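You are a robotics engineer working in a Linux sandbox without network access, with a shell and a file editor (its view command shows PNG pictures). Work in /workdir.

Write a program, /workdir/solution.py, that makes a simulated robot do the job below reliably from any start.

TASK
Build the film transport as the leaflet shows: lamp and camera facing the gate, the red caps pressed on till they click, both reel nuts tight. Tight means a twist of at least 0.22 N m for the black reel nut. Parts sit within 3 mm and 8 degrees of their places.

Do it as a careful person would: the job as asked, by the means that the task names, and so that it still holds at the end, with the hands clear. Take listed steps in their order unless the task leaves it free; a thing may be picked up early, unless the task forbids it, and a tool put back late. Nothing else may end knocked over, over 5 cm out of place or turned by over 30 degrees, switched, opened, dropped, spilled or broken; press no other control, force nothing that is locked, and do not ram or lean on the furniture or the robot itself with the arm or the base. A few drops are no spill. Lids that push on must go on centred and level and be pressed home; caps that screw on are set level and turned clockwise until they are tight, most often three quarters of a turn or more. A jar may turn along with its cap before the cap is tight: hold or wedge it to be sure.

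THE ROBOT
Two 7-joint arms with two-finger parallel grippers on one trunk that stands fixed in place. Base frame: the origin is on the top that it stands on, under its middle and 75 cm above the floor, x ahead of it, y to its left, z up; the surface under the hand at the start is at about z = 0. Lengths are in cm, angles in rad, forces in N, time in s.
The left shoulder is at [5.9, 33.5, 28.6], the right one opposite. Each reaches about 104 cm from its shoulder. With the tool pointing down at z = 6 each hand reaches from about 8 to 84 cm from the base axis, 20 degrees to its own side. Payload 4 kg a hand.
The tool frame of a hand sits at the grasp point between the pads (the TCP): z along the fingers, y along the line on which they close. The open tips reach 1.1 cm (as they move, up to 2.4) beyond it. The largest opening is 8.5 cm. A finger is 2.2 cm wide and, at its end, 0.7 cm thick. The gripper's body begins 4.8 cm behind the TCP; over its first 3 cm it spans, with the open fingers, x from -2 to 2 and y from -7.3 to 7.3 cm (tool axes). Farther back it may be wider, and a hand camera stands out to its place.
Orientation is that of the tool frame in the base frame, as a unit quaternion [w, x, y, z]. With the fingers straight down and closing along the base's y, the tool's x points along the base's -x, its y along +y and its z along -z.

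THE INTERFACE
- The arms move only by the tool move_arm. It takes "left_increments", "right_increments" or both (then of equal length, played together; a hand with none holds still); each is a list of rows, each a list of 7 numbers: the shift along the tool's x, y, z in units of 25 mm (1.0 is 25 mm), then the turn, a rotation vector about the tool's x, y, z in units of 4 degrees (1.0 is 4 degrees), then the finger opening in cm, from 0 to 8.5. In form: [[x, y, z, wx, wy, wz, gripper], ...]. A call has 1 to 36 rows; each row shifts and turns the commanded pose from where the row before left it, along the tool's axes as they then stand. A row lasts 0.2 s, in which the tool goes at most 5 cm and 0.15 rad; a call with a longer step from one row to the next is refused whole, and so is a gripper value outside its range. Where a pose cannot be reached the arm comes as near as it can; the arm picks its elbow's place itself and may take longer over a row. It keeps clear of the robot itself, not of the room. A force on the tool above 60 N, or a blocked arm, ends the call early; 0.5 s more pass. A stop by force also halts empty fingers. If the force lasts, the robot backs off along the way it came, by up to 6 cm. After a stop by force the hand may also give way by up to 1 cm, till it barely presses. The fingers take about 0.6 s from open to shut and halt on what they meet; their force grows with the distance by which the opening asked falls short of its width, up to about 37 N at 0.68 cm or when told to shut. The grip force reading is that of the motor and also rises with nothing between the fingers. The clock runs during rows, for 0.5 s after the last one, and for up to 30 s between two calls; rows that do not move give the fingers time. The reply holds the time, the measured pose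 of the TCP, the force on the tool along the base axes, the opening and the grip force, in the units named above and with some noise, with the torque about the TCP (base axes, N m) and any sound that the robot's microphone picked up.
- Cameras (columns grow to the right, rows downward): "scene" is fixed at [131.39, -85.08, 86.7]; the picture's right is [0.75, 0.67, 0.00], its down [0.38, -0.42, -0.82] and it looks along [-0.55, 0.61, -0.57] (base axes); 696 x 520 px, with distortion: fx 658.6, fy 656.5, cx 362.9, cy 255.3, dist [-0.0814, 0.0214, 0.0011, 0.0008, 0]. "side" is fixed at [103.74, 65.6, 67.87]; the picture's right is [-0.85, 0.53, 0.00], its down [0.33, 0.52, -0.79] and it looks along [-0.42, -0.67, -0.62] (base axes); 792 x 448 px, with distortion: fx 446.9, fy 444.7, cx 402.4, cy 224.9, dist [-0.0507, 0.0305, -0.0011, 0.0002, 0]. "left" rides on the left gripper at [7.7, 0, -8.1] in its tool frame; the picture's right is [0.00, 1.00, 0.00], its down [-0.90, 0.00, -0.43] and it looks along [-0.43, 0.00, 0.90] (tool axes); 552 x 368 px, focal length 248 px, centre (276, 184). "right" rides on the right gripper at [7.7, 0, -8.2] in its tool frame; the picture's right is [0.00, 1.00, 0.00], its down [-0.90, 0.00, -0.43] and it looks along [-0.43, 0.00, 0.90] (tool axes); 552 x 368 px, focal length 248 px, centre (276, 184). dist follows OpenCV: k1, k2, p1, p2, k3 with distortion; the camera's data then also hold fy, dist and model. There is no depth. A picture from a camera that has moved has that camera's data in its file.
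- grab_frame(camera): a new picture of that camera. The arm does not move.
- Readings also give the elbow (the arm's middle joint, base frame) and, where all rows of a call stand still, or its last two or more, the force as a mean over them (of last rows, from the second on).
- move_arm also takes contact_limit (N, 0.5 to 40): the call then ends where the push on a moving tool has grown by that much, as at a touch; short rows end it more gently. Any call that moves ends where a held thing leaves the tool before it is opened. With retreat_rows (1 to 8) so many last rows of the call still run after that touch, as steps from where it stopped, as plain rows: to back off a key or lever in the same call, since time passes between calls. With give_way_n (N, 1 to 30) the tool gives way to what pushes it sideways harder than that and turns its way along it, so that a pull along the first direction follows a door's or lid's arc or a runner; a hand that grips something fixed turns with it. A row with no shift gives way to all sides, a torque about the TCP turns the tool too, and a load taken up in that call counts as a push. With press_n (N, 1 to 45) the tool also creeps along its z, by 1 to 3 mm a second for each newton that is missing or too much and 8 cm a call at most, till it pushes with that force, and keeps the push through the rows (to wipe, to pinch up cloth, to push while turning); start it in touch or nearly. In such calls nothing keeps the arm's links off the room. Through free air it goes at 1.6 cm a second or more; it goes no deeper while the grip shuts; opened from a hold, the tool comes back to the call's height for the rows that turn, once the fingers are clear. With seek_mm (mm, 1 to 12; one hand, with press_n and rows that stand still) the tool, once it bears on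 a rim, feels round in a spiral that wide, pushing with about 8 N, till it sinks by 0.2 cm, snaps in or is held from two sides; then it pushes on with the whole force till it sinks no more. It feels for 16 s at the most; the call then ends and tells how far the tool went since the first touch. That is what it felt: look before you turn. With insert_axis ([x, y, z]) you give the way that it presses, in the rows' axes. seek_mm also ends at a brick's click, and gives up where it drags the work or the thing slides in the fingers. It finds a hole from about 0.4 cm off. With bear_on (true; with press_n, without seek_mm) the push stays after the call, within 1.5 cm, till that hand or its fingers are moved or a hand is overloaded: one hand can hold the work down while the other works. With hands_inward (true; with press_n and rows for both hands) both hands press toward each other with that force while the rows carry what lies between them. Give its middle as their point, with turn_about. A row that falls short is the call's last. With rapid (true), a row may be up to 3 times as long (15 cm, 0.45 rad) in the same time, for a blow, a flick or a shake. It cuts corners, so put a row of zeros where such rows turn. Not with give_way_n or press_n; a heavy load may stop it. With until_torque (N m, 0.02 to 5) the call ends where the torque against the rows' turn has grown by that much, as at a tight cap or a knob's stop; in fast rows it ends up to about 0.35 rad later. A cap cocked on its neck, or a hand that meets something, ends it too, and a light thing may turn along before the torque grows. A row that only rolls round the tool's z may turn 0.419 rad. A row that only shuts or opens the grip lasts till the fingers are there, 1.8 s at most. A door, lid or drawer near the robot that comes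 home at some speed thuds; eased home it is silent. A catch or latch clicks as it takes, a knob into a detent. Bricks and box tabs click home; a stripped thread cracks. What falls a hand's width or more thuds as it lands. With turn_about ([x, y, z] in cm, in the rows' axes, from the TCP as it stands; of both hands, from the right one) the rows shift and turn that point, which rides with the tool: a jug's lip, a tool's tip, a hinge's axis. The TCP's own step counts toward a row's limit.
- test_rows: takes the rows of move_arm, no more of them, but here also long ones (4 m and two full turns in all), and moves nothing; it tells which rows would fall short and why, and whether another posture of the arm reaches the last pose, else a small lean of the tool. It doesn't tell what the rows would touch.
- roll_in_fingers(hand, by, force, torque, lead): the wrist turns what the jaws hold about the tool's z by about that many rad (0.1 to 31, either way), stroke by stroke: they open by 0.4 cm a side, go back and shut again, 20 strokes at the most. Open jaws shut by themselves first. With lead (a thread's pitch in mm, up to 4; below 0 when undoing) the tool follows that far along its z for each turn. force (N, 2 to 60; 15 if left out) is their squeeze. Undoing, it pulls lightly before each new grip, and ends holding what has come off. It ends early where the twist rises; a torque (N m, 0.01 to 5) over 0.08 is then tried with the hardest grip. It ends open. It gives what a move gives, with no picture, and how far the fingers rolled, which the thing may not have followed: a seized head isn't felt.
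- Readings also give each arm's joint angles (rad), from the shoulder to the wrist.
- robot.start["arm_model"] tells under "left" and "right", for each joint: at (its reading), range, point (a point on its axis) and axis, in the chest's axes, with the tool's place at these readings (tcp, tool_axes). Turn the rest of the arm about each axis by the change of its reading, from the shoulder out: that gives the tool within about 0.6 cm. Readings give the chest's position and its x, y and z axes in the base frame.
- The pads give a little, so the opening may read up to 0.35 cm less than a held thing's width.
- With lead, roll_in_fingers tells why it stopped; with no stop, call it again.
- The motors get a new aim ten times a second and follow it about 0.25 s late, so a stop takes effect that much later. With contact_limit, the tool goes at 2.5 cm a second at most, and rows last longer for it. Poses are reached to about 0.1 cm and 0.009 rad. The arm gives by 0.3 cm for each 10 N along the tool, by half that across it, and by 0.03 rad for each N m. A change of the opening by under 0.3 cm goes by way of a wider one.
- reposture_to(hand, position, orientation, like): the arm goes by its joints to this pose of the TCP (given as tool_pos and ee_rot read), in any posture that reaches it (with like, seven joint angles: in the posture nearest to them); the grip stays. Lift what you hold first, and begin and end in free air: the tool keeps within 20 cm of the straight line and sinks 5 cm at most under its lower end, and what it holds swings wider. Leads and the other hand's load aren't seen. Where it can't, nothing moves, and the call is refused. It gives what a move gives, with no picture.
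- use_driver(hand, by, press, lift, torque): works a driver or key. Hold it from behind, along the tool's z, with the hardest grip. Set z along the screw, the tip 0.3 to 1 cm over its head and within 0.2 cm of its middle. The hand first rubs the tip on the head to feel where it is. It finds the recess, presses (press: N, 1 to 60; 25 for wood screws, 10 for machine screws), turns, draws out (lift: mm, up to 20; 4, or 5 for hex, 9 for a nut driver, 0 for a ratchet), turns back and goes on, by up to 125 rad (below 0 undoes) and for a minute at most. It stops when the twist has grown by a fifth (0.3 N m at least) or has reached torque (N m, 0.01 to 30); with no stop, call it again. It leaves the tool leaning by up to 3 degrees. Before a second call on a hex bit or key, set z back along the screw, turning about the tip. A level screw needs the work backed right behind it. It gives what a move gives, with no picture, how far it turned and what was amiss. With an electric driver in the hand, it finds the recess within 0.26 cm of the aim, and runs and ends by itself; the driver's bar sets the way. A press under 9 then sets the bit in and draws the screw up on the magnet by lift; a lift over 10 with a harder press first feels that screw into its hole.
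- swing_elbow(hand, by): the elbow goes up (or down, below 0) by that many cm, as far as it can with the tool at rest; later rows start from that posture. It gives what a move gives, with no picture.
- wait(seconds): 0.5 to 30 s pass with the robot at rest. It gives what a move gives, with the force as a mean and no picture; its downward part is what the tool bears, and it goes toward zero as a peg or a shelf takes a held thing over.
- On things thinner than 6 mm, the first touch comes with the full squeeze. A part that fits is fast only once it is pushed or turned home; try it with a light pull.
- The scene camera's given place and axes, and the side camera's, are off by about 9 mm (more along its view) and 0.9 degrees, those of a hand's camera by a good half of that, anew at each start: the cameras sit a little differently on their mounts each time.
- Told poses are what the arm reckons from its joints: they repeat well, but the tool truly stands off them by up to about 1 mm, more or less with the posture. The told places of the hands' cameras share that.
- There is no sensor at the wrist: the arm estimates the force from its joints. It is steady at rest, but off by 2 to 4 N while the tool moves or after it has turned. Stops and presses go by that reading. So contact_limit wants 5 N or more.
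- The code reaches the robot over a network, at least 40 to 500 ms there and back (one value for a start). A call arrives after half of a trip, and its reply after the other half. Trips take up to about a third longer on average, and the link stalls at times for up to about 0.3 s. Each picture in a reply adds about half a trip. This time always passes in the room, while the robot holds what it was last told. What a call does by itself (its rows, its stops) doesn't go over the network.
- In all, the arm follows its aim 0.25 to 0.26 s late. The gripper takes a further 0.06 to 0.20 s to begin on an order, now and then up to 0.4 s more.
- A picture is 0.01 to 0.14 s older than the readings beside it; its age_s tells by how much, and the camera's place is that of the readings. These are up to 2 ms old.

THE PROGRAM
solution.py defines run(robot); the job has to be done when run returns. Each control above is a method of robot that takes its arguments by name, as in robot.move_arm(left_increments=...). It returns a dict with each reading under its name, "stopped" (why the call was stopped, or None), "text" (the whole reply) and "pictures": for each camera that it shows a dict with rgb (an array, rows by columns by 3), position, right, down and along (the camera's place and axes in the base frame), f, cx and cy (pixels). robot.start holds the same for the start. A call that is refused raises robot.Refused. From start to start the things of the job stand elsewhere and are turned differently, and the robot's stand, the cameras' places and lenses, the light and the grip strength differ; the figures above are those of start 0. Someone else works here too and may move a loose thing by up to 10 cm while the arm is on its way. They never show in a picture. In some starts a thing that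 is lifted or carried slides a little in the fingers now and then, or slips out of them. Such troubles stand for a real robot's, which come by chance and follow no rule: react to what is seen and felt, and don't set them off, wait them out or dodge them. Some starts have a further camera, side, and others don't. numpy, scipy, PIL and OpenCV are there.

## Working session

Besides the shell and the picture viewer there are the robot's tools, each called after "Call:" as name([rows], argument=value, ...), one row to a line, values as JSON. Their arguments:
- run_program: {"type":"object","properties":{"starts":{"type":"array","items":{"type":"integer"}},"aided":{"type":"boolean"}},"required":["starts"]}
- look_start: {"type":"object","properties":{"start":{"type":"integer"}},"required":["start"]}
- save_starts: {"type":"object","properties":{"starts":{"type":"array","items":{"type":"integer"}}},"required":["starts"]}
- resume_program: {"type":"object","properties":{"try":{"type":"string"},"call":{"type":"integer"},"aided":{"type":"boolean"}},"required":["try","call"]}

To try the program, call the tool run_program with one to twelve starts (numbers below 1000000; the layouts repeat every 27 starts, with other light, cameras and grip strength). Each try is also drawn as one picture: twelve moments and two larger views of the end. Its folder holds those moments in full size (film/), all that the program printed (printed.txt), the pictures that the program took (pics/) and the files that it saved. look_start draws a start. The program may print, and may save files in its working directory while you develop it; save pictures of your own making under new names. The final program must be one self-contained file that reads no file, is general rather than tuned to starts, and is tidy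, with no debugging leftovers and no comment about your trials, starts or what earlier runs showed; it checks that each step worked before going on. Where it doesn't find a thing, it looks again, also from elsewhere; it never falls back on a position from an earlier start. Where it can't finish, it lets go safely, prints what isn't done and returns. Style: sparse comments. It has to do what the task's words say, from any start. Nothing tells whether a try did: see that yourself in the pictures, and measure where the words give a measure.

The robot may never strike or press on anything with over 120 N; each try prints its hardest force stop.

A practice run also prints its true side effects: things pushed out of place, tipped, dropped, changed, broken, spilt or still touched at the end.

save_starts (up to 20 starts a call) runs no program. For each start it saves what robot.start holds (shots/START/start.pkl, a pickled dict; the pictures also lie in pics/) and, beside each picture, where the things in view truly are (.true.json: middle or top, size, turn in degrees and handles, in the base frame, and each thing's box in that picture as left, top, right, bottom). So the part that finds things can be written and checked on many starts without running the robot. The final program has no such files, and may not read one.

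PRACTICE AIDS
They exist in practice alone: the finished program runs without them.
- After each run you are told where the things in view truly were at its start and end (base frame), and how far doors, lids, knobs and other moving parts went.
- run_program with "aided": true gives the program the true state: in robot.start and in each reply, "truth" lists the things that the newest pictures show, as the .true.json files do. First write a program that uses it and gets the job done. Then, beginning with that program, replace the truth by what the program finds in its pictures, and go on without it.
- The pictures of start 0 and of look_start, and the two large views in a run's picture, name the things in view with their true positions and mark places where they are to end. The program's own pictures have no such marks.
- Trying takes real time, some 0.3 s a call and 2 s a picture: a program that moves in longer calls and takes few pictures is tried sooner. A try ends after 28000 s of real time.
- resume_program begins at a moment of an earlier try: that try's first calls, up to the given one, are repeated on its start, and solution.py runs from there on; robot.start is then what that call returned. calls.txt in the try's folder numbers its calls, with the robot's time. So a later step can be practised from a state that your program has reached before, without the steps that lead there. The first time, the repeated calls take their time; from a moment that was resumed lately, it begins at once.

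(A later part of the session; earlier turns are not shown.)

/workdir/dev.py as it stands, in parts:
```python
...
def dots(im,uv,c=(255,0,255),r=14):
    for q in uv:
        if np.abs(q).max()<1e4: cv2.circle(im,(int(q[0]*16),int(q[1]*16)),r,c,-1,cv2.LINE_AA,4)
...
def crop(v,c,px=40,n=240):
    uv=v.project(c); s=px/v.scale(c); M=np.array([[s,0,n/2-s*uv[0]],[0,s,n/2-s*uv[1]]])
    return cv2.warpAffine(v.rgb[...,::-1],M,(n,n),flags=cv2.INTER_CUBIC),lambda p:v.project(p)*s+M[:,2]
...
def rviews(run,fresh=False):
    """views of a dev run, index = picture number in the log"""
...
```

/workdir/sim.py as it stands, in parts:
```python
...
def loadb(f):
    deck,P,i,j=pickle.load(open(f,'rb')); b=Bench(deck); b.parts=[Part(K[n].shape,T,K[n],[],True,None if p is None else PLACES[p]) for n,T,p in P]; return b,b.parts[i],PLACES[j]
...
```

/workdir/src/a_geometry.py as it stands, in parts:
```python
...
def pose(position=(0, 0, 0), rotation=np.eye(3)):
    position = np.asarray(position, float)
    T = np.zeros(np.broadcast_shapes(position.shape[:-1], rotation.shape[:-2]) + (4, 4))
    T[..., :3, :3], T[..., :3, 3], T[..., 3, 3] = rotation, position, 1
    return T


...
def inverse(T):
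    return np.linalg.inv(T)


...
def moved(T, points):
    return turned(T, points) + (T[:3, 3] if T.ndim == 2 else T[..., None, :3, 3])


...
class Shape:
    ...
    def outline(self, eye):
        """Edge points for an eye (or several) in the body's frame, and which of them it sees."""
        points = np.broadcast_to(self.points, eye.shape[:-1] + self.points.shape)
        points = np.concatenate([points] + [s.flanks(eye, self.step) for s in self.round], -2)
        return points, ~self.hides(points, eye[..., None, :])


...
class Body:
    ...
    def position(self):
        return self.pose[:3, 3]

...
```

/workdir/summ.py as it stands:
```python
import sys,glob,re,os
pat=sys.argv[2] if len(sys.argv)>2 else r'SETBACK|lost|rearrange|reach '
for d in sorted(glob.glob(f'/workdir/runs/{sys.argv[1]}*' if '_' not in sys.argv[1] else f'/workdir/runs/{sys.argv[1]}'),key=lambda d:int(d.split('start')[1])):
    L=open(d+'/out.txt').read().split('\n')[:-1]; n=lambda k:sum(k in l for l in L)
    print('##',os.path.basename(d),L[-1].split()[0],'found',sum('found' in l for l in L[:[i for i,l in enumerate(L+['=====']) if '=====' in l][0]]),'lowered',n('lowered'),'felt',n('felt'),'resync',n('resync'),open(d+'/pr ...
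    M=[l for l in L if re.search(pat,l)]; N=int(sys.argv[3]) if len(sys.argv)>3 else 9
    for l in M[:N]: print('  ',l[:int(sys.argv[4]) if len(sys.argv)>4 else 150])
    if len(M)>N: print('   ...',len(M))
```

Call:
run_program(starts=[111,113,116,119,121,122,124,125,126,127,128,129], aided=true)

```text
start 111: the program ran to its end; ended at 1502 s after 569 calls; force stops 0; side effects: none; picture: runs/013_start111/film.png
truly, at the start (base frame, cm): reel platter middle [35.1, -34.2, 2.0], turned -111.0 degrees; yellow film core middle [56.5, 31.7, 1.7], turned -105.0 degrees; brass spacer middle [41.5, 15.0, 1.6], turned -74.0 degrees; white guide roller middle [46.8, -39.5, 1.2], turned -1.0 degrees; reel platter middle [41.5, 23.8, 2.0], turned 90.0 degrees; blue film core middle [55.9, -42.8, 0.8], turned 124.0 degrees; brass spacer middle [69.1, 3.1, 1.6], turned 54.0 degrees; white guide roller middle [38.4, 32.8, 1.0], turned 81.0 degrees; green cleaning roller middle [46.4, 34.9, 1.0], turned 91.0 degrees; film sprocket middle [49.1, -33.1, 2.1], turned -80.0 degrees; film gate middle [55.6, -23.4, 3.4], turned 7.0 degrees; pressure plate middle [63.0, 15.7, 1.6], turned 102.0 degrees; lamp house middle [45.2, -25.5, 3.4], turned -89.0 degrees; scanner camera middle [70.4, 35.6, 2.4], turned 167.0 degrees; black reel nut middle [66.2, -39.9, 0.7], turned -160.0 degrees; black reel nut middle [59.4, 23.1, 1.8], turned -78.0 degrees
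truly, at the end (base frame, cm): reel platter middle [47.7, -12.8, 5.9], turned -50.0 degrees; yellow film core middle [47.6, -12.7, 6.1], turned 129.0 degrees; white guide roller middle [58.7, -15.6, 6.1], turned 10.0 degrees; reel platter middle [47.7, 6.8, 5.9], turned 60.0 degrees; blue film core middle [47.7, 6.8, 6.1], turned -176.0 degrees; brass spacer middle [58.7, -15.6, 4.6], turned 38.0 degrees; white guide roller middle [58.6, 9.6, 6.1], turned 142.0 degrees; green cleaning roller middle [56.2, -10.0, 6.1], turned 46.0 degrees; film sprocket middle [56.2, 4.0, 6.1], turned -49.0 degrees; film gate middle [54.8, -3.0, 5.4], turned -90.0 degrees; pressure plate middle [54.8, -3.0, 7.2], turned 90.0 degrees; lamp house middle [59.1, -3.0, 5.4], turned 90.0 degrees; scanner camera middle [47.4, -3.0, 5.5], turned 90.0 degrees; black reel nut middle [47.7, -12.8, 7.6], turned -77.0 degrees; black reel nut middle [47.7, 6.8, 7.6], turned -112.0 degrees; red post cap middle [56.2, -10.0, 7.9], turned 107.0 degrees

start 113: the program ran to its end; ended at 1158 s after 444 calls; force stops 0; side effects: none; picture: runs/013_start113/film.png
truly, at the start (base frame, cm): reel platter middle [41.5, -34.8, 2.0], turned 90.0 degrees; yellow film core middle [52.0, 31.1, 0.8], turned 53.0 degrees; brass spacer middle [55.5, -28.8, 1.6], turned 81.0 degrees; white guide roller middle [32.5, -36.5, 2.1], turned -22.0 degrees; reel platter middle [35.3, 26.3, 2.0], turned -135.0 degrees; blue film core middle [64.4, -39.0, 1.9], turned 160.0 degrees; brass spacer middle [61.1, 24.9, 1.6], turned -94.0 degrees; white guide roller middle [43.1, 12.0, 2.1], turned 134.0 degrees; green cleaning roller middle [63.3, 29.9, 1.0], turned -147.0 degrees; film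 sprocket middle [70.3, -18.5, 2.1], turned -1.0 degrees; film gate middle [69.6, -29.3, 3.4], turned -147.0 degrees; pressure plate middle [70.8, 27.7, 2.1], turned 81.0 degrees; lamp house middle [43.4, -45.7, 1.6], turned 147.0 degrees; scanner camera middle [54.0, 21.9, 3.5], turned -22.0 degrees; black reel nut middle [56.4, -43.9, 0.7], turned 170.0 degrees; black reel nut middle [53.4, 10.7, 1.8], turned 8.0 degrees
truly, at the end (base frame, cm): reel platter middle [47.7, -17.8, 5.9], turned 105.0 degrees; yellow film core middle [47.8, -17.8, 6.1], turned 7.0 degrees; brass spacer middle [58.6, -20.6, 4.6], turned 95.0 degrees; white guide roller middle [58.5, -20.6, 6.1], turned 68.0 degrees; reel platter middle [47.8, 1.8, 5.9], turned 174.0 degrees; blue film core middle [47.8, 1.9, 6.1], turned -155.0 degrees; brass spacer middle [58.7, 4.6, 4.6], turned -97.0 degrees; white guide roller middle [58.6, 4.6, 6.1], turned 113.0 degrees; green cleaning roller middle [56.2, -15.0, 6.1], turned 168.0 degrees; film sprocket middle [56.2, -1.0, 6.1], turned 15.0 degrees; film gate middle [54.8, -8.0, 5.4], turned -90.0 degrees; pressure plate middle [54.8, -8.0, 7.2], turned 90.0 degrees; lamp house middle [59.1, -8.1, 5.4], turned 90.0 degrees; scanner camera middle [47.4, -8.0, 5.5], turned 90.0 degrees; black reel nut middle [47.7, -17.8, 7.6], turned -112.0 degrees; black reel nut middle [47.7, 1.8, 7.6], turned 29.0 degrees

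start 116: the program ran to its end; ended at 1507 s after 554 calls; force stops 0; side effects: none; picture: runs/013_start116/film.png
truly, at the start (base frame, cm): reel platter middle [44.6, -34.1, 1.7], turned 65.0 degrees; yellow film core middle [60.1, 32.8, 1.9], turned 91.0 degrees; brass spacer middle [69.6, 18.6, 1.6], turned -155.0 degrees; white guide roller middle [65.7, -34.9, 1.0], turned 118.0 degrees; reel platter middle [41.6, 36.2, 2.0], turned 11.0 degrees; blue film core middle [58.5, -23.8, 1.9], turned -101.0 degrees; brass spacer middle [66.5, 34.9, 1.6], turned -145.0 degrees; white guide roller middle [71.9, 38.1, 1.0], turned -32.0 degrees; green cleaning roller middle [56.0, 21.0, 2.1], turned -152.0 degrees; film sprocket middle [72.6, -1.8, 2.1], turned -155.0 degrees; film gate middle [55.1, -34.7, 2.8], turned 57.0 degrees; pressure plate middle [50.3, 36.6, 1.1], turned 131.0 degrees; lamp house middle [74.7, -10.5, 3.4], turned -111.0 degrees; scanner camera middle [72.2, 31.1, 3.5], turned 179.0 degrees; black reel nut middle [65.6, -24.9, 1.8], turned 151.0 degrees; black reel nut middle [50.3, 27.1, 1.8], turned 19.0 degrees
truly, at the end (base frame, cm): reel platter middle [52.7, -7.8, 5.9], turned 120.0 degrees; yellow film core middle [52.8, -7.8, 6.1], turned 46.0 degrees; brass spacer middle [63.6, -10.6, 4.6], turned 129.0 degrees; white guide roller middle [63.6, -10.6, 6.1], turned 178.0 degrees; reel platter middle [52.7, 11.8, 5.9], turned -58.0 degrees; blue film core middle [52.8, 11.7, 6.1], turned -29.0 degrees; brass spacer middle [63.7, 14.6, 4.6], turned -173.0 degrees; white guide roller middle [63.7, 14.6, 6.1], turned -137.0 degrees; green cleaning roller middle [61.2, -5.0, 6.1], turned -137.0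 degrees; film sprocket middle [61.2, 9.0, 6.1], turned -106.0 degrees; film gate middle [59.8, 2.0, 5.4], turned 90.0 degrees; pressure plate middle [59.7, 2.0, 7.2], turned 90.0 degrees; lamp house middle [64.1, 2.0, 5.4], turned 90.0 degrees; scanner camera middle [52.3, 2.0, 5.5], turned 90.0 degrees; black reel nut middle [52.7, -7.8, 7.6], turned 145.0 degrees; black reel nut middle [52.7, 11.8, 7.6], turned -16.0 degrees

start 119: the program ran to its end; ended at 2000 s after 861 calls; force stops 0; side effects: none; picture: runs/013_start119/film.png
truly, at the start (base frame, cm): reel platter middle [46.9, -37.8, 1.9], turned -15.0 degrees; yellow film core middle [47.6, 20.2, 1.9], turned 72.0 degrees; brass spacer middle [70.6, -8.3, 1.6], turned 140.0 degrees; white guide roller middle [67.2, -39.3, 1.0], turned -155.0 degrees; reel platter middle [39.8, 30.5, 2.0], turned -98.0 degrees; blue film core middle [58.0, -37.8, 1.7], turned 121.0 degrees; brass spacer middle [68.6, 21.5, 1.6], turned -52.0 degrees; white guide roller middle [55.0, 20.0, 2.1], turned -14.0 degrees; green cleaning roller middle [75.4, 28.8, 2.1], turned 33.0 degrees; film sprocket middle [66.4, -27.5, 2.1], turned 124.0 degrees; film gate middle [60.5, -30.5, 3.4], turned 25.0 degrees; pressure plate middle [70.1, 13.3, 1.6], turned -132.0 degrees; lamp house middle [48.4, -24.3, 3.4], turned 169.0 degrees; scanner camera middle [63.0, 33.3, 2.4], turned -95.0 degrees; black reel nut middle [58.8, -23.9, 1.8], turned -91.0 degrees; black reel nut middle [51.2, 33.0, 0.7], turned -17.0 degrees
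truly, at the end (base frame, cm): reel platter middle [52.7, -12.8, 5.9], turned 36.0 degrees; yellow film core middle [52.8, -12.7, 6.1], turned 27.0 degrees; brass spacer middle [63.6, -15.6, 4.6], turned 156.0 degrees; white guide roller middle [63.6, -15.6, 6.1], turned -80.0 degrees; reel platter middle [52.7, 6.8, 5.9], turned -128.0 degrees; blue film core middle [52.8, 6.9, 6.1], turned -127.0 degrees; brass spacer middle [63.6, 9.6, 4.6], turned -66.0 degrees; white guide roller middle [63.6, 9.6, 6.1], turned -29.0 degrees; green cleaning roller middle [61.2, -10.0, 6.1], turned -12.0 degrees; film sprocket middle [61.2, 4.0, 6.1], turned 154.0 degrees; film gate middle [59.9, -3.0, 5.4], turned 90.0 degrees; pressure plate middle [59.8, -3.0, 7.2], turned 91.0 degrees; lamp house middle [64.1, -3.1, 5.4], turned 90.0 degrees; scanner camera middle [52.3, -3.0, 5.5], turned 90.0 degrees; black reel nut middle [52.7, -12.8, 7.6], turned -98.0 degrees; black reel nut middle [52.7, 6.8, 7.6], turned 19.0 degrees

start 121: the program ran to its end; ended at 1666 s after 705 calls; force stops 0; side effects: none; picture: runs/013_start121/film.png
truly, at the start (base frame, cm): reel platter middle [40.1, -36.8, 2.0], turned -46.0 degrees; yellow film core middle [48.6, 17.4, 1.9], turned 59.0 degrees; brass spacer middle [76.8, 12.2, 0.5], turned -2.0 degrees; white guide roller middle [59.9, -39.4, 1.0], turned -136.0 degrees; reel platter middle [41.3, 32.4, 1.8], turned 38.0 degrees; blue film core middle [66.6, -32.3, 1.9], turned -142.0 degrees; brass spacer middle [63.5, 30.7, 1.6], turned -15.0 degrees; white guide roller middle [64.1, 16.0, 2.1], turned -90.0 degrees; green cleaning roller middle [71.6, 37.1, 1.0], turned -121.0 degrees; film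 sprocket middle [73.8, 4.5, 2.1], turned -73.0 degrees; film gate middle [62.9, -21.6, 3.4], turned 139.0 degrees; pressure plate middle [58.9, 31.4, 1.4], turned -145.0 degrees; lamp house middle [74.8, -30.8, 3.4], turned -5.0 degrees; scanner camera middle [61.6, 23.8, 3.5], turned 172.0 degrees; black reel nut middle [51.9, -39.0, 0.7], turned -114.0 degrees; black reel nut middle [76.2, -6.5, 1.4], turned -82.0 degrees
truly, at the end (base frame, cm): reel platter middle [52.7, -12.8, 5.9], turned -15.0 degrees; yellow film core middle [52.6, -12.9, 6.1], turned 30.0 degrees; brass spacer middle [63.7, -15.6, 4.6], turned -47.0 degrees; white guide roller middle [63.6, -15.7, 6.1], turned -61.0 degrees; reel platter middle [52.7, 6.8, 5.9], turned -12.0 degrees; blue film core middle [52.7, 6.9, 6.1], turned -92.0 degrees; brass spacer middle [63.7, 9.6, 4.6], turned -7.0 degrees; white guide roller middle [63.6, 9.6, 6.1], turned -75.0 degrees; green cleaning roller middle [61.2, -10.0, 6.1], turned -166.0 degrees; film sprocket middle [61.2, 4.0, 6.1], turned -74.0 degrees; film gate middle [59.8, -3.0, 5.4], turned -90.0 degrees; pressure plate middle [59.7, -3.0, 7.2], turned 90.0 degrees; lamp house middle [64.1, -3.1, 5.4], turned 90.0 degrees; scanner camera middle [52.3, -3.0, 5.5], turned 90.0 degrees; black reel nut middle [52.7, -12.8, 7.6], turned -22.0 degrees; black reel nut middle [52.7, 6.8, 7.6], turned 27.0 degrees

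start 122: the program ran to its end; ended at 1129 s after 423 calls; force stops 0; side effects: none; picture: runs/013_start122/film.png
truly, at the start (base frame, cm): reel platter middle [41.5, -34.8, 2.0], turned 90.0 degrees; yellow film core middle [60.6, 15.0, 1.9], turned 2.0 degrees; brass spacer middle [60.7, -26.0, 1.6], turned -72.0 degrees; white guide roller middle [51.6, -29.5, 2.1], turned -156.0 degrees; reel platter middle [41.5, 18.8, 2.0], turned 90.0 degrees; blue film core middle [59.3, -31.9, 1.9], turned -160.0 degrees; brass spacer middle [67.5, -25.7, 1.6], turned 106.0 degrees; white guide roller middle [39.9, 27.4, 1.0], turned -129.0 degrees; green cleaning roller middle [54.6, 30.2, 1.0], turned -116.0 degrees; film sprocket middle [49.4, -45.9, 1.0], turned 78.0 degrees; film gate middle [33.0, -36.8, 3.4], turned 94.0 degrees; pressure plate middle [69.1, 30.6, 2.1], turned -78.0 degrees; lamp house middle [67.3, -32.6, 3.4], turned 179.0 degrees; scanner camera middle [62.1, 22.0, 3.5], turned -110.0 degrees; black reel nut middle [62.9, -44.3, 0.7], turned -60.0 degrees; black reel nut middle [63.5, 30.9, 0.7], turned -169.0 degrees
truly, at the end (base frame, cm): reel platter middle [47.7, -17.8, 5.9], turned 104.0 degrees; yellow film core middle [47.7, -17.7, 6.1], turned -29.0 degrees; brass spacer middle [58.6, -20.6, 4.6], turned -144.0 degrees; white guide roller middle [58.6, -20.6, 6.1], turned -141.0 degrees; reel platter middle [47.7, 1.8, 5.9], turned 62.0 degrees; blue film core middle [47.7, 1.7, 6.1], turned -119.0 degrees; brass spacer middle [58.6, 4.5, 4.6], turned 141.0 degrees; white guide roller middle [58.6, 4.6, 6.1], turned -53.0 degrees; green cleaning roller middle [56.2, -15.0, 6.1], turned -159.0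 degrees; film sprocket middle [56.2, -1.0, 6.1], turned 123.0 degrees; film gate middle [54.8, -8.0, 5.4], turned -90.0 degrees; pressure plate middle [54.9, -7.9, 7.2], turned -90.0 degrees; lamp house middle [59.1, -8.0, 5.4], turned 90.0 degrees; scanner camera middle [47.4, -8.0, 5.5], turned 89.0 degrees; black reel nut middle [47.7, -17.8, 7.6], turned 10.0 degrees; black reel nut middle [47.7, 1.8, 7.6], turned 142.0 degrees

start 124: the program ran to its end; ended at 1564 s after 585 calls; force stops 0; side effects: none; picture: runs/013_start124/film.png
truly, at the start (base frame, cm): reel platter middle [48.2, -29.3, 1.7], turned 175.0 degrees; yellow film core middle [63.2, 44.3, 0.8], turned 138.0 degrees; brass spacer middle [76.5, 25.9, 0.5], turned -91.0 degrees; white guide roller middle [76.8, -7.4, 1.5], turned -159.0 degrees; reel platter middle [43.9, 35.1, 2.0], turned 167.0 degrees; blue film core middle [62.8, -26.6, 1.9], turned 62.0 degrees; brass spacer middle [69.1, 17.4, 1.6], turned -64.0 degrees; white guide roller middle [74.6, 44.4, 1.0], turned -52.0 degrees; green cleaning roller middle [59.1, 36.0, 2.1], turned 41.0 degrees; film sprocket middle [40.0, -22.8, 2.1], turned 80.0 degrees; film gate middle [71.5, -29.8, 2.3], turned -163.0 degrees; pressure plate middle [49.3, 25.0, 1.6], turned -4.0 degrees; lamp house middle [71.0, -24.7, 3.4], turned 170.0 degrees; scanner camera middle [74.4, 34.3, 3.5], turned 23.0 degrees; black reel nut middle [48.7, -19.7, 1.8], turned 23.0 degrees; black reel nut middle [58.3, 26.4, 1.8], turned 144.0 degrees
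truly, at the end (base frame, cm): reel platter middle [52.7, -2.8, 5.9], turned -148.0 degrees; yellow film core middle [52.7, -2.7, 6.1], turned 31.0 degrees; brass spacer middle [63.6, 19.6, 4.6], turned -92.0 degrees; white guide roller middle [63.6, -5.7, 6.1], turned -79.0 degrees; reel platter middle [52.7, 16.7, 5.9], turned 122.0 degrees; blue film core middle [52.7, 16.7, 6.1], turned 106.0 degrees; brass spacer middle [63.6, -5.6, 4.6], turned -80.0 degrees; white guide roller middle [63.6, 19.6, 6.1], turned -66.0 degrees; green cleaning roller middle [61.2, 0.0, 6.1], turned 12.0 degrees; film sprocket middle [61.2, 13.9, 6.1], turned 95.0 degrees; film gate middle [59.9, 6.9, 5.4], turned -90.0 degrees; pressure plate middle [59.9, 6.9, 7.2], turned 90.0 degrees; lamp house middle [64.1, 6.9, 5.4], turned 90.0 degrees; scanner camera middle [52.3, 6.9, 5.5], turned 90.0 degrees; black reel nut middle [52.7, -2.8, 7.6], turned 15.0 degrees; black reel nut middle [52.7, 16.8, 7.6], turned -175.0 degrees

start 125: the program ran to its end; ended at 1016 s after 537 calls; force stops 0; side effects: none; picture: runs/013_start125/film.png
truly, at the start (base frame, cm): reel platter middle [45.1, -43.4, 1.8], turned 89.0 degrees; yellow film core middle [54.5, 20.8, 1.9], turned -71.0 degrees; brass spacer middle [70.3, 5.8, 1.6], turned 176.0 degrees; white guide roller middle [70.7, -15.7, 2.1], turned 35.0 degrees; reel platter middle [39.6, 24.4, 2.0], turned -44.0 degrees; blue film core middle [55.9, -33.5, 1.9], turned -72.0 degrees; brass spacer middle [49.4, 29.9, 0.5], turned 159.0 degrees; white guide roller middle [74.8, 21.0, 2.1], turned 57.0 degrees; green cleaning roller middle [68.0, 19.4, 2.1], turned -48.0 degrees; film sprocket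 middle [62.0, -46.3, 1.0], turned -40.0 degrees; film gate middle [74.3, -41.4, 3.4], turned -102.0 degrees; pressure plate middle [75.3, -14.5, 1.6], turned -133.0 degrees; lamp house middle [63.9, -34.0, 3.4], turned 102.0 degrees; scanner camera middle [71.4, 30.2, 2.4], turned -110.0 degrees; black reel nut middle [74.0, -22.9, 1.8], turned 52.0 degrees; black reel nut middle [50.8, 13.6, 1.8], turned -172.0 degrees
truly, at the end (base frame, cm): reel platter middle [45.1, -43.4, 1.8], turned 89.0 degrees; yellow film core middle [54.5, 20.8, 1.9], turned -71.0 degrees; brass spacer middle [63.6, -20.7, 4.6], turned 160.0 degrees; white guide roller middle [63.6, -20.6, 6.1], turned 51.0 degrees; reel platter middle [39.6, 24.4, 2.0], turned -44.0 degrees; blue film core middle [55.9, -33.5, 1.9], turned -72.0 degrees; brass spacer middle [63.6, 4.5, 4.6], turned 126.0 degrees; white guide roller middle [63.6, 4.6, 6.1], turned 42.0 degrees; green cleaning roller middle [61.2, -15.0, 6.1], turned -78.0 degrees; film sprocket middle [61.2, -1.1, 6.1], turned 5.0 degrees; film gate middle [59.8, -8.1, 5.4], turned -90.0 degrees; pressure plate middle [59.7, -8.1, 7.2], turned 90.0 degrees; lamp house middle [64.2, -8.1, 5.4], turned 90.0 degrees; scanner camera middle [52.3, -8.0, 5.5], turned 90.0 degrees; black reel nut middle [74.0, -22.9, 1.8], turned 52.0 degrees; black reel nut middle [50.8, 13.6, 1.8], turned -172.0 degrees
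Stopped, as the red cap on the right could not be fitted. Not done: red cap on the right, reel platter on the left, reel platter on the right, blue core on the left, yellow core on the right, reel nut on the left, reel nut on the right

start 126: the program ran to its end; ended at 1320 s after 515 calls; force stops 0; side effects: none; picture: runs/013_start126/film.png
truly, at the start (base frame, cm): reel platter middle [54.2, -21.9, 2.0], turned -28.0 degrees; yellow film core middle [48.6, 38.0, 1.4], turned -93.0 degrees; brass spacer middle [60.2, 30.1, 1.6], turned 164.0 degrees; white guide roller middle [61.7, -31.4, 2.1], turned 176.0 degrees; reel platter middle [46.5, 28.8, 2.0], turned 90.0 degrees; blue film core middle [50.6, -34.6, 0.8], turned 76.0 degrees; brass spacer middle [66.6, 45.5, 0.5], turned 49.0 degrees; white guide roller middle [66.7, 39.3, 1.2], turned 6.0 degrees; green cleaning roller middle [54.8, 30.7, 2.1], turned -60.0 degrees; film sprocket middle [72.0, -10.3, 2.1], turned 6.0 degrees; film gate middle [66.1, -28.0, 3.4], turned 94.0 degrees; pressure plate middle [65.7, 19.5, 1.6], turned 14.0 degrees; lamp house middle [75.3, -3.3, 3.4], turned -111.0 degrees; scanner camera middle [74.3, 39.5, 2.4], turned -40.0 degrees; black reel nut middle [71.4, -37.3, 0.7], turned 107.0 degrees; black reel nut middle [61.3, 41.6, 0.7], turned 52.0 degrees
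truly, at the end (base frame, cm): reel platter middle [52.7, -7.8, 5.9], turned -12.0 degrees; yellow film core middle [52.6, -7.8, 6.1], turned 175.0 degrees; brass spacer middle [63.6, -10.6, 4.6], turned 114.0 degrees; white guide roller middle [63.6, -10.6, 6.1], turned 177.0 degrees; reel platter middle [52.7, 11.8, 5.9], turned 60.0 degrees; blue film core middle [52.8, 11.9, 6.1], turned -164.0 degrees; brass spacer middle [63.7, 14.6, 4.6], turned 6.0 degrees; white guide roller middle [63.6, 14.6, 6.1], turned 44.0 degrees; green cleaning roller middle [61.2, -5.0, 6.1], turned -90.0 degrees; film sprocket middle [61.2, 9.0, 6.1], turned 36.0 degrees; film gate middle [59.8, 2.0, 5.4], turned 90.0 degrees; pressure plate middle [59.7, 2.1, 7.2], turned 90.0 degrees; lamp house middle [64.1, 2.0, 5.4], turned 90.0 degrees; scanner camera middle [52.4, 2.1, 5.5], turned 90.0 degrees; black reel nut middle [52.7, -7.8, 7.6], turned 115.0 degrees; black reel nut middle [52.7, 11.8, 7.6], turned -17.0 degrees

start 127: the program ran to its end; ended at 1314 s after 522 calls; force stops 0; side effects: none; picture: runs/013_start127/film.png
truly, at the start (base frame, cm): reel platter middle [38.8, -35.0, 2.0], turned -121.0 degrees; yellow film core middle [67.5, 37.4, 0.8], turned -156.0 degrees; brass spacer middle [74.4, 5.2, 1.6], turned -38.0 degrees; white guide roller middle [75.3, -8.6, 2.1], turned -97.0 degrees; reel platter middle [42.5, 30.2, 2.0], turned 49.0 degrees; blue film core middle [48.9, -22.3, 1.9], turned 80.0 degrees; brass spacer middle [76.9, 17.6, 0.5], turned -109.0 degrees; white guide roller middle [65.6, 22.9, 2.1], turned 81.0 degrees; green cleaning roller middle [48.8, 20.0, 2.1], turned -13.0 degrees; film sprocket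 middle [74.0, -28.9, 2.1], turned 14.0 degrees; film gate middle [62.3, -22.4, 3.4], turned -75.0 degrees; pressure plate middle [68.0, 18.1, 1.6], turned 28.0 degrees; lamp house middle [58.9, -39.8, 2.3], turned 43.0 degrees; scanner camera middle [73.9, 29.0, 3.5], turned -167.0 degrees; black reel nut middle [65.7, -40.2, 0.7], turned 167.0 degrees; black reel nut middle [56.2, 19.9, 1.8], turned 57.0 degrees
truly, at the end (base frame, cm): reel platter middle [52.7, -12.8, 5.9], turned -90.0 degrees; yellow film core middle [52.6, -12.8, 6.1], turned 154.0 degrees; brass spacer middle [63.6, -15.6, 4.6], turned -38.0 degrees; white guide roller middle [63.6, -15.7, 6.1], turned -92.0 degrees; reel platter middle [52.7, 6.8, 5.9], turned 18.0 degrees; blue film core middle [52.7, 6.8, 6.1], turned 80.0 degrees; brass spacer middle [63.6, 9.6, 4.6], turned -113.0 degrees; white guide roller middle [63.6, 9.6, 6.1], turned 96.0 degrees; green cleaning roller middle [61.2, -10.0, 6.1], turned -13.0 degrees; film sprocket middle [61.3, 3.9, 6.1], turned 90.0 degrees; film gate middle [59.8, -3.1, 5.4], turned 90.0 degrees; pressure plate middle [59.9, -3.0, 7.2], turned 90.0 degrees; lamp house middle [64.2, -3.1, 5.4], turned 90.0 degrees; scanner camera middle [52.3, -3.0, 5.5], turned 90.0 degrees; black reel nut middle [52.7, -12.8, 7.6], turned -124.0 degrees; black reel nut middle [52.7, 6.8, 7.6], turned 20.0 degrees

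start 128: the program ran to its end; ended at 1429 s after 528 calls; force stops 0; side effects: none; picture: runs/013_start128/film.png
truly, at the start (base frame, cm): reel platter middle [46.5, -34.8, 2.0], turned -126.0 degrees; yellow film core middle [56.2, 31.9, 1.6], turned -123.0 degrees; brass spacer middle [74.3, 9.5, 1.6], turned -173.0 degrees; white guide roller middle [57.0, -39.7, 1.0], turned -108.0 degrees; reel platter middle [44.6, 32.0, 1.8], turned -32.0 degrees; blue film core middle [75.3, -41.0, 0.8], turned -114.0 degrees; brass spacer middle [77.2, 25.7, 0.5], turned 33.0 degrees; white guide roller middle [68.7, 16.7, 2.1], turned -68.0 degrees; green cleaning roller middle [67.7, 35.4, 1.0], turned -168.0 degrees; film sprocket middle [75.4, -17.9, 2.1], turned -64.0 degrees; film gate middle [66.8, -21.4, 3.4], turned 8.0 degrees; pressure plate middle [70.2, 23.5, 1.6], turned -9.0 degrees; lamp house middle [53.6, -22.9, 3.4], turned 171.0 degrees; scanner camera middle [61.7, 18.1, 3.5], turned -171.0 degrees; black reel nut middle [62.5, -39.6, 0.7], turned -109.0 degrees; black reel nut middle [43.5, 21.2, 1.8], turned 179.0 degrees
truly, at the end (base frame, cm): reel platter middle [52.7, -12.8, 5.9], turned -95.0 degrees; yellow film core middle [52.6, -12.8, 6.1], turned 117.0 degrees; brass spacer middle [63.6, -15.6, 4.6], turned 157.0 degrees; white guide roller middle [63.6, -15.6, 6.1], turned -154.0 degrees; reel platter middle [52.7, 6.8, 5.9], turned -83.0 degrees; blue film core middle [52.8, 6.7, 6.1], turned -53.0 degrees; brass spacer middle [63.6, 9.6, 4.6], turned 33.0 degrees; white guide roller middle [63.6, 9.6, 6.1], turned -116.0 degrees; green cleaning roller middle [61.2, -10.0, 6.1], turned 147.0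 degrees; film sprocket middle [61.2, 4.0, 6.1], turned -146.0 degrees; film gate middle [59.8, -3.0, 5.4], turned -90.0 degrees; pressure plate middle [59.7, -2.9, 7.2], turned 90.0 degrees; lamp house middle [64.1, -3.0, 5.4], turned 90.0 degrees; scanner camera middle [52.4, -3.0, 5.5], turned 90.0 degrees; black reel nut middle [52.7, -12.8, 7.6], turned -22.0 degrees; black reel nut middle [52.7, 6.8, 7.6], turned 77.0 degrees

start 129: the program ran to its end; ended at 438 s after 190 calls; force stops 0; side effects: none; picture: runs/013_start129/film.png
truly, at the start (base frame, cm): reel platter middle [34.8, -33.0, 2.0], turned 113.0 degrees; yellow film core middle [45.5, 28.7, 1.9], turned -74.0 degrees; brass spacer middle [58.6, 6.7, 1.6], turned -169.0 degrees; white guide roller middle [61.4, -5.5, 2.1], turned 153.0 degrees; reel platter middle [32.7, 28.2, 2.0], turned 101.0 degrees; blue film core middle [55.1, -39.5, 0.8], turned -160.0 degrees; brass spacer middle [64.2, 22.3, 1.6], turned 132.0 degrees; white guide roller middle [59.0, 21.8, 2.1], turned -3.0 degrees; green cleaning roller middle [60.2, 29.7, 2.1], turned 11.0 degrees; film sprocket middle [63.5, -29.1, 2.1], turned 130.0 degrees; film gate middle [44.3, -21.8, 3.4], turned 19.0 degrees; pressure plate middle [67.0, -10.9, 0.9], turned -36.0 degrees; lamp house middle [61.2, -41.1, 1.6], turned -5.0 degrees; scanner camera middle [58.0, 38.4, 2.4], turned 166.0 degrees; black reel nut middle [62.8, -16.7, 1.8], turned 108.0 degrees; black reel nut middle [59.0, 10.1, 1.8], turned 154.0 degrees
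truly, at the end (base frame, cm): reel platter middle [34.8, -33.0, 2.0], turned 113.0 degrees; yellow film core middle [45.5, 28.7, 1.9], turned -74.0 degrees; brass spacer middle [58.6, 6.7, 1.6], turned -169.0 degrees; white guide roller middle [61.4, -5.5, 2.1], turned 153.0 degrees; reel platter middle [32.7, 28.2, 2.0], turned 101.0 degrees; blue film core middle [55.1, -39.5, 0.8], turned -160.0 degrees; brass spacer middle [64.2, 22.3, 1.6], turned 132.0 degrees; white guide roller middle [59.0, 21.8, 2.1], turned -3.0 degrees; green cleaning roller middle [60.2, 29.7, 2.1], turned 11.0 degrees; film sprocket middle [63.5, -29.1, 2.1], turned 130.0 degrees; film gate middle [49.8, -3.1, 5.4], turned 90.0 degrees; pressure plate middle [67.0, -10.9, 0.9], turned -36.0 degrees; lamp house middle [61.2, -41.1, 1.6], turned -5.0 degrees; scanner camera middle [58.0, 38.4, 2.4], turned 166.0 degrees; black reel nut middle [62.8, -16.7, 1.8], turned 108.0 degrees; black reel nut middle [59.0, 10.1, 1.8], turned 154.0 degrees
Stopped, as the pressure plate could not be fitted. Not done: pressure plate, camera, lamp house, brass spacer on the left, brass spacer on the right, white roller on the left, white roller on the right, sprocket on the left, green roller on the right, red cap on the left, red cap on the right, red cap on the left, red cap on the right, reel platter on the left, reel platter on the right, blue core on the left, yellow core on the right, reel nut on the left, reel nut on the right
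```

```bash
cd /workdir && python3 summ.py 013 'SETBACK|lost|rearrange|reach |nudge|hop' 12 140
```

```text
## 013_start111 [1498|35m|p127] found 21 lowered 20 felt 3 resync 17 
   [175|5m|p30] rearrange pressure plate [52.69 17.91 1.57] [0.63 0.75 0.17]
   [443|11m|p56] rearrange white roller [ 44.83 -26.12 2.1 ] [-0. -0. -1.]
   [463|11m|p57] SETBACK the fingers did not get the white roller
   [490|11m|p63] rearrange white roller [ 44.83 -26.12 2.1 ] [-0. -0. -1.]
   [649|14m|p80] rearrange red cap [52.48 20.01 2. ] [0.64 0.77 0. ]
   [690|15m|p85] rearrange red cap [52.48 20.01 2.5 ] [0. 0. 1.]
## 013_start113 [1155|29m|p95] found 21 lowered 21 felt 6 resync 5 
## 013_start116 [1504|36m|p125] found 21 lowered 20 felt 4 resync 11 
   [198|6m|p33] rearrange pressure plate [63.37 24.96 1.57] [-0.34 0.93 0.17]
   [215|6m|p34] SETBACK the fingers did not get the pressure plate
   [231|7m|p37] rearrange pressure plate [63.37 24.96 1.57] [-0.34 0.93 0.17]
   [355|9m|p48] rearrange lamp house [ 51.89 -26.94 3.4 ] [0. 0. 1.]
   [605|13m|p72] SETBACK the right arm stopped: stopped in row 2 (right hand): the held thing left the tool; the commanded pose is now the meas
   [951|20m|p106] SETBACK the right arm stopped: stopped in row 5 (right hand): the held thing left the tool; the commanded pose is now the mea
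## 013_start119 [1996|44m|p187] found 21 lowered 20 felt 1 resync 35 
   [154|4m|p30] nudge pressure plate [67.76 16.62 3.79] [ 2.63 -4.55 0. ]
   [185|5m|p33] rearrange pressure plate [59.42 26.04 1.57] [-0.63 -0.75 0.17]
   [392|9m|p51] SETBACK the fingers did not get the brass spacer
   [552|12m|p72] rearrange red cap [55.76 24.09 2.5 ] [0. 0. 1.]
   [552|12m|p72] hop 10 13 14 [ 0.4 0.9 0.5 1.1 -0.5 1. -1.3] [ 0.2 0.9 0. 1. -0. 0.9 -1.6] [ 0.3 0.8 0. 1.6 -1.4 -0.2 1.2]
   [572|12m|p73] hop 0 4 16 [ 0.6 0.8 0.4 1.6 1.1 -0.1 -1.4] [ 0.3 0.8 0. 1.6 -1.4 -0.2 1.3] [-0.2 1. -0. 1.1 -0.6 1.6 -0.7]
   [604|13m|p77] rearrange red cap [55.76 24.09 2.7 ] [ 0. -1. 0.]
   [654|14m|p82] rearrange red cap [55.76 24.09 2.5 ] [0. 0. 1.]
   [702|15m|p87] rearrange red cap [55.76 24.09 2.7 ] [ 0. -1. 0.]
   [752|16m|p92] rearrange red cap [55.76 24.09 2.5 ] [0. 0. 1.]
   [801|16m|p97] rearrange red cap [55.76 24.09 2.7 ] [ 0. -1. 0.]
   [850|17m|p102] rearrange red cap [55.76 24.09 2.5 ] [0. 0. 1.]
   ... 20
## 013_start121 [1663|37m|p169] found 21 lowered 20 felt 3 resync 12 
   [177|6m|p33] rearrange brass spacer [53.84 23.95 1.6 ] [-0. -0. -1.]
   [194|6m|p34] SETBACK the left arm stopped: stopped in row 5 (left hand): the held thing left the tool; the commanded pose is now the measure
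   [208|7m|p37] rearrange brass spacer [53.84 23.95 1.6 ] [0. 0. 1.]
   [226|7m|p38] SETBACK the left arm stopped: stopped in row 1 (left hand): the held thing left the tool; the commanded pose is now the measure
   [240|7m|p41] nudge pressure plate [61.78 32.46 2.65] [-3.25 0. 0. ]
   [266|7m|p44] nudge pressure plate [52.08 32.33 2.63] [ 2.25 -0. 0. ]
   [299|8m|p47] rearrange pressure plate [51.93 25.95 1.57] [0. 0.98 0.17]
   [448|10m|p64] nudge brass spacer [62.62 34.59 2.69] [ 1.59 -1.59 0. ]
   [474|11m|p67] nudge brass spacer [67.63 33.11 2.69] [-2.17 -0.58 0. ]
   [500|11m|p70] nudge brass spacer [66.16 33.24 2.69] [-2.17 -0.58 0. ]
   [531|12m|p73] nudge brass spacer [61.1 33.53 2.69] [ 2.17 -0.58 0. ]
   [556|12m|p76] nudge brass spacer [66.77 33.1 2.69] [-2.17 -0.58 0. ]
   ... 17
## 013_start122 [1126|29m|p88] found 21 lowered 20 felt 4 resync 5 
## 013_start124 [1560|38m|p131] found 21 lowered 20 felt 7 resync 15 
   [193|6m|p33] rearrange pressure plate [51.86 29.92 1.57] [0.63 0.75 0.17]
   [485|12m|p62] rearrange white roller [ 57.62 -18.21 2.1 ] [ 0. 0. -1.]
   [724|17m|p85] rearrange red cap [55.73 33.96 2.5 ] [0. 0. 1.]
   [724|17m|p85] hop 10 14 15 [ 0.3 1. 0.3 0.9 -0.3 1.1 -1.4] [ 0.2 1. 0. 0.9 0. 1.1 -1.6] [ 0.3 0.8 0. 1.7 -1.1 -0.1 1. ]
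   [745|18m|p86] hop 0 16 21 [ 0.5 0.8 0.4 1.7 1. -0.1 -1.3] [ 0.3 0.8 0. 1.6 -1.2 -0.1 1.1] [-0.5 0.7 -0. 1.9 -1.1 0.9 -0.7]
   [783|18m|p90] rearrange red cap [55.73 33.96 2.7 ] [ 0. -1. 0.]
   [840|19m|p95] rearrange red cap [55.73 33.96 2.5 ] [0. 0. 1.]
## 013_start125 [1009|22m|p151] found 21 lowered 13 felt 3 resync 5 Stopped, as the red cap on the right could not be fitted. Not done: re
   [153|4m|p30] rearrange pressure plate [ 47.94 -33.14 1.57] [ 0.34 -0.93 0.17]
   [170|4m|p31] SETBACK the right arm stopped: stopped in row 5 (right hand): the held thing left the tool; the commanded pose is now the measu
   [197|5m|p37] rearrange pressure plate [ 47.94 -33.14 1.57] [ 0.34 -0.93 0.17]
   [544|13m|p72] rearrange red cap [61.38 15.19 2. ] [0.34 0.94 0. ]
   [584|13m|p77] rearrange red cap [61.38 15.19 2. ] [0.34 0.94 0. ]
   [602|14m|p78] SETBACK the red cap slipped out
   [625|14m|p84] rearrange red cap [61.38 15.19 2. ] [0.34 0.94 0. ]
   [660|15m|p89] rearrange red cap [61.38 15.19 2.5 ] [0. 0. 1.]
   [809|18m|p106] SETBACK the red cap cannot be gripped where it lies
   [823|18m|p109] SETBACK the red cap cannot be gripped where it lies
   [836|19m|p112] SETBACK the red cap cannot be gripped where it lies
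   [850|19m|p115] SETBACK the red cap cannot be gripped where it lies
   ... 24
## 013_start126 [1316|32m|p115] found 21 lowered 20 felt 4 resync 10 
   [160|5m|p30] rearrange pressure plate [55.77 23.01 1.57] [0. 0.98 0.17]
   [269|8m|p41] rearrange lamp house [ 70.9 -17.08 3.4 ] [0. 0. 1.]
   [430|11m|p58] rearrange white roller [63.22 31.03 2.1 ] [ 0. -0. -1.]
## 013_start127 [1311|34m|p114] found 21 lowered 20 felt 6 resync 10 
   [177|6m|p30] rearrange pressure plate [51.97 25.96 1.57] [0.63 0.75 0.17]
   [402|11m|p51] SETBACK the left arm stopped: stopped in row 7 (left hand): the held thing left the tool; the commanded pose is now the measur
   [455|12m|p58] SETBACK the left arm stopped: stopped in row 5 (left hand): the held thing left the tool; the commanded pose is now the measur
   [565|15m|p71] SETBACK the fingers did not get the sprocket
## 013_start128 [1426|33m|p120] found 21 lowered 20 felt 4 resync 12 
   [177|6m|p30] rearrange pressure plate [51.98 21.98 1.57] [0. 0.98 0.17]
   [483|11m|p60] SETBACK the right arm stopped: stopped in row 5 (right hand): the held thing left the tool; the commanded pose is now the meas
   [512|11m|p66] rearrange sprocket [ 55.69 -27.96 2.45] [0. 0. 1.]
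   [512|11m|p66] hop 13 17 18 [ 0.2 1. -0.1 0.9 0.1 1.1 1.5] [0.2 1. 0. 0.9 0. 1.1 1.6] [ 0.3 0.8 0. 1.6 -1.5 -0.3 1.3]
   [537|12m|p67] hop 0 8 18 [ 0.6 0.8 0.4 1.7 1.1 -0. -1.4] [ 0.3 0.8 0. 1.6 -1.4 -0.2 1.2] [-0.4 0.8 -0. 1.7 -0.9 1.1 -0.8]
## 013_start129 [427|11m|p78] found 21 lowered 1 felt 0 resync 0 Stopped, as the pressure plate could not be fitted. Not done: pressure
   [174|6m|p33] SETBACK the pressure plate cannot be gripped where it lies
   [191|6m|p36] SETBACK the pressure plate cannot be gripped where it lies
   [208|7m|p39] SETBACK the pressure plate cannot be gripped where it lies
   [224|7m|p42] SETBACK the pressure plate cannot be gripped where it lies
   [240|7m|p45] SETBACK the pressure plate cannot be gripped where it lies
   [257|8m|p48] SETBACK the pressure plate cannot be gripped where it lies
   [274|8m|p51] SETBACK the pressure plate cannot be gripped where it lies
   [290|9m|p54] SETBACK the pressure plate cannot be gripped where it lies
   [307|9m|p57] SETBACK the pressure plate cannot be gripped where it lies
   [324|9m|p60] SETBACK the pressure plate cannot be gripped where it lies
   [341|10m|p63] SETBACK the pressure plate cannot be gripped where it lies
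   [359|10m|p66] SETBACK the pressure plate cannot be gripped where it lies
   ... 16
```

```bash
cd /workdir && cat > show.py <<'E'
"""show.py RUN_startS PIC [px] : views before a bench dump, with model overlay"""
from sim import *
def show(run,pics,px=26,n=300,back=3):
    V,cams,decks=rviews(run); rows=[]
    for k in pics:
        b,p,pl=loadb(f'runs/{run}/dbg/bench{k:03d}.pkl'); print(k,'deck',b.deck[:2,3],p.kind.name,p.position,'z',p.pose[:3,2],[(q.kind.name,q.position.round(1).tolist(),round(np.degrees(q.tilt))) for q in b.parts if 0<np.linalg.norm(q.position-p.position)<8]); ims=[]
        for i in range(k-back+1,k+1):
            v=V[i]; im,f=crop(v,p.position,px,n)
            if i==k-1: ims.append(im.copy())
            for q in b.parts:
                pp,vis=q.shape.outline(moved(inverse(q.pose),v.eye)); dots(im,f(moved(q.pose,pp[vis])))
            ims.append(im)
        rows.append(np.hstack(ims))
    return rows
if __name__=='__main__':
    rows=[]
    for a in sys.argv[1:]:
        r,p,px=a.split(':'); rows+=show(r,[int(x) for x in p.split(',')],int(px))
    cv2.imwrite('v/a.png',np.vstack(rows))
E
python3 show.py 013_start129:33:28 013_start125:106:20 013_start119:77,82:70
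```

```text
33 deck [47.044 -3.044] pressure plate [ 67.03  -10.947   0.847] z [-0.452 -0.841  0.298] [('red cap', [59.4, -11.3, 1.8], 0), ('reel nut', [62.9, -16.8, 1.8], 0), ('white roller', [61.5, -5.6, 2.1], 0)]
106 deck [56.961 -8.254] red cap [77.54  -8.959  0.9  ] z [-0.977 -0.212 -0.   ] []
77 deck [57.147 -2.904] red cap [55.755 23.982  1.8  ] z [-0.  0. -1.] []
82 deck [57.147 -2.904] red cap [55.761 24.272  2.   ] z [0.006 1.    0.   ] []
```

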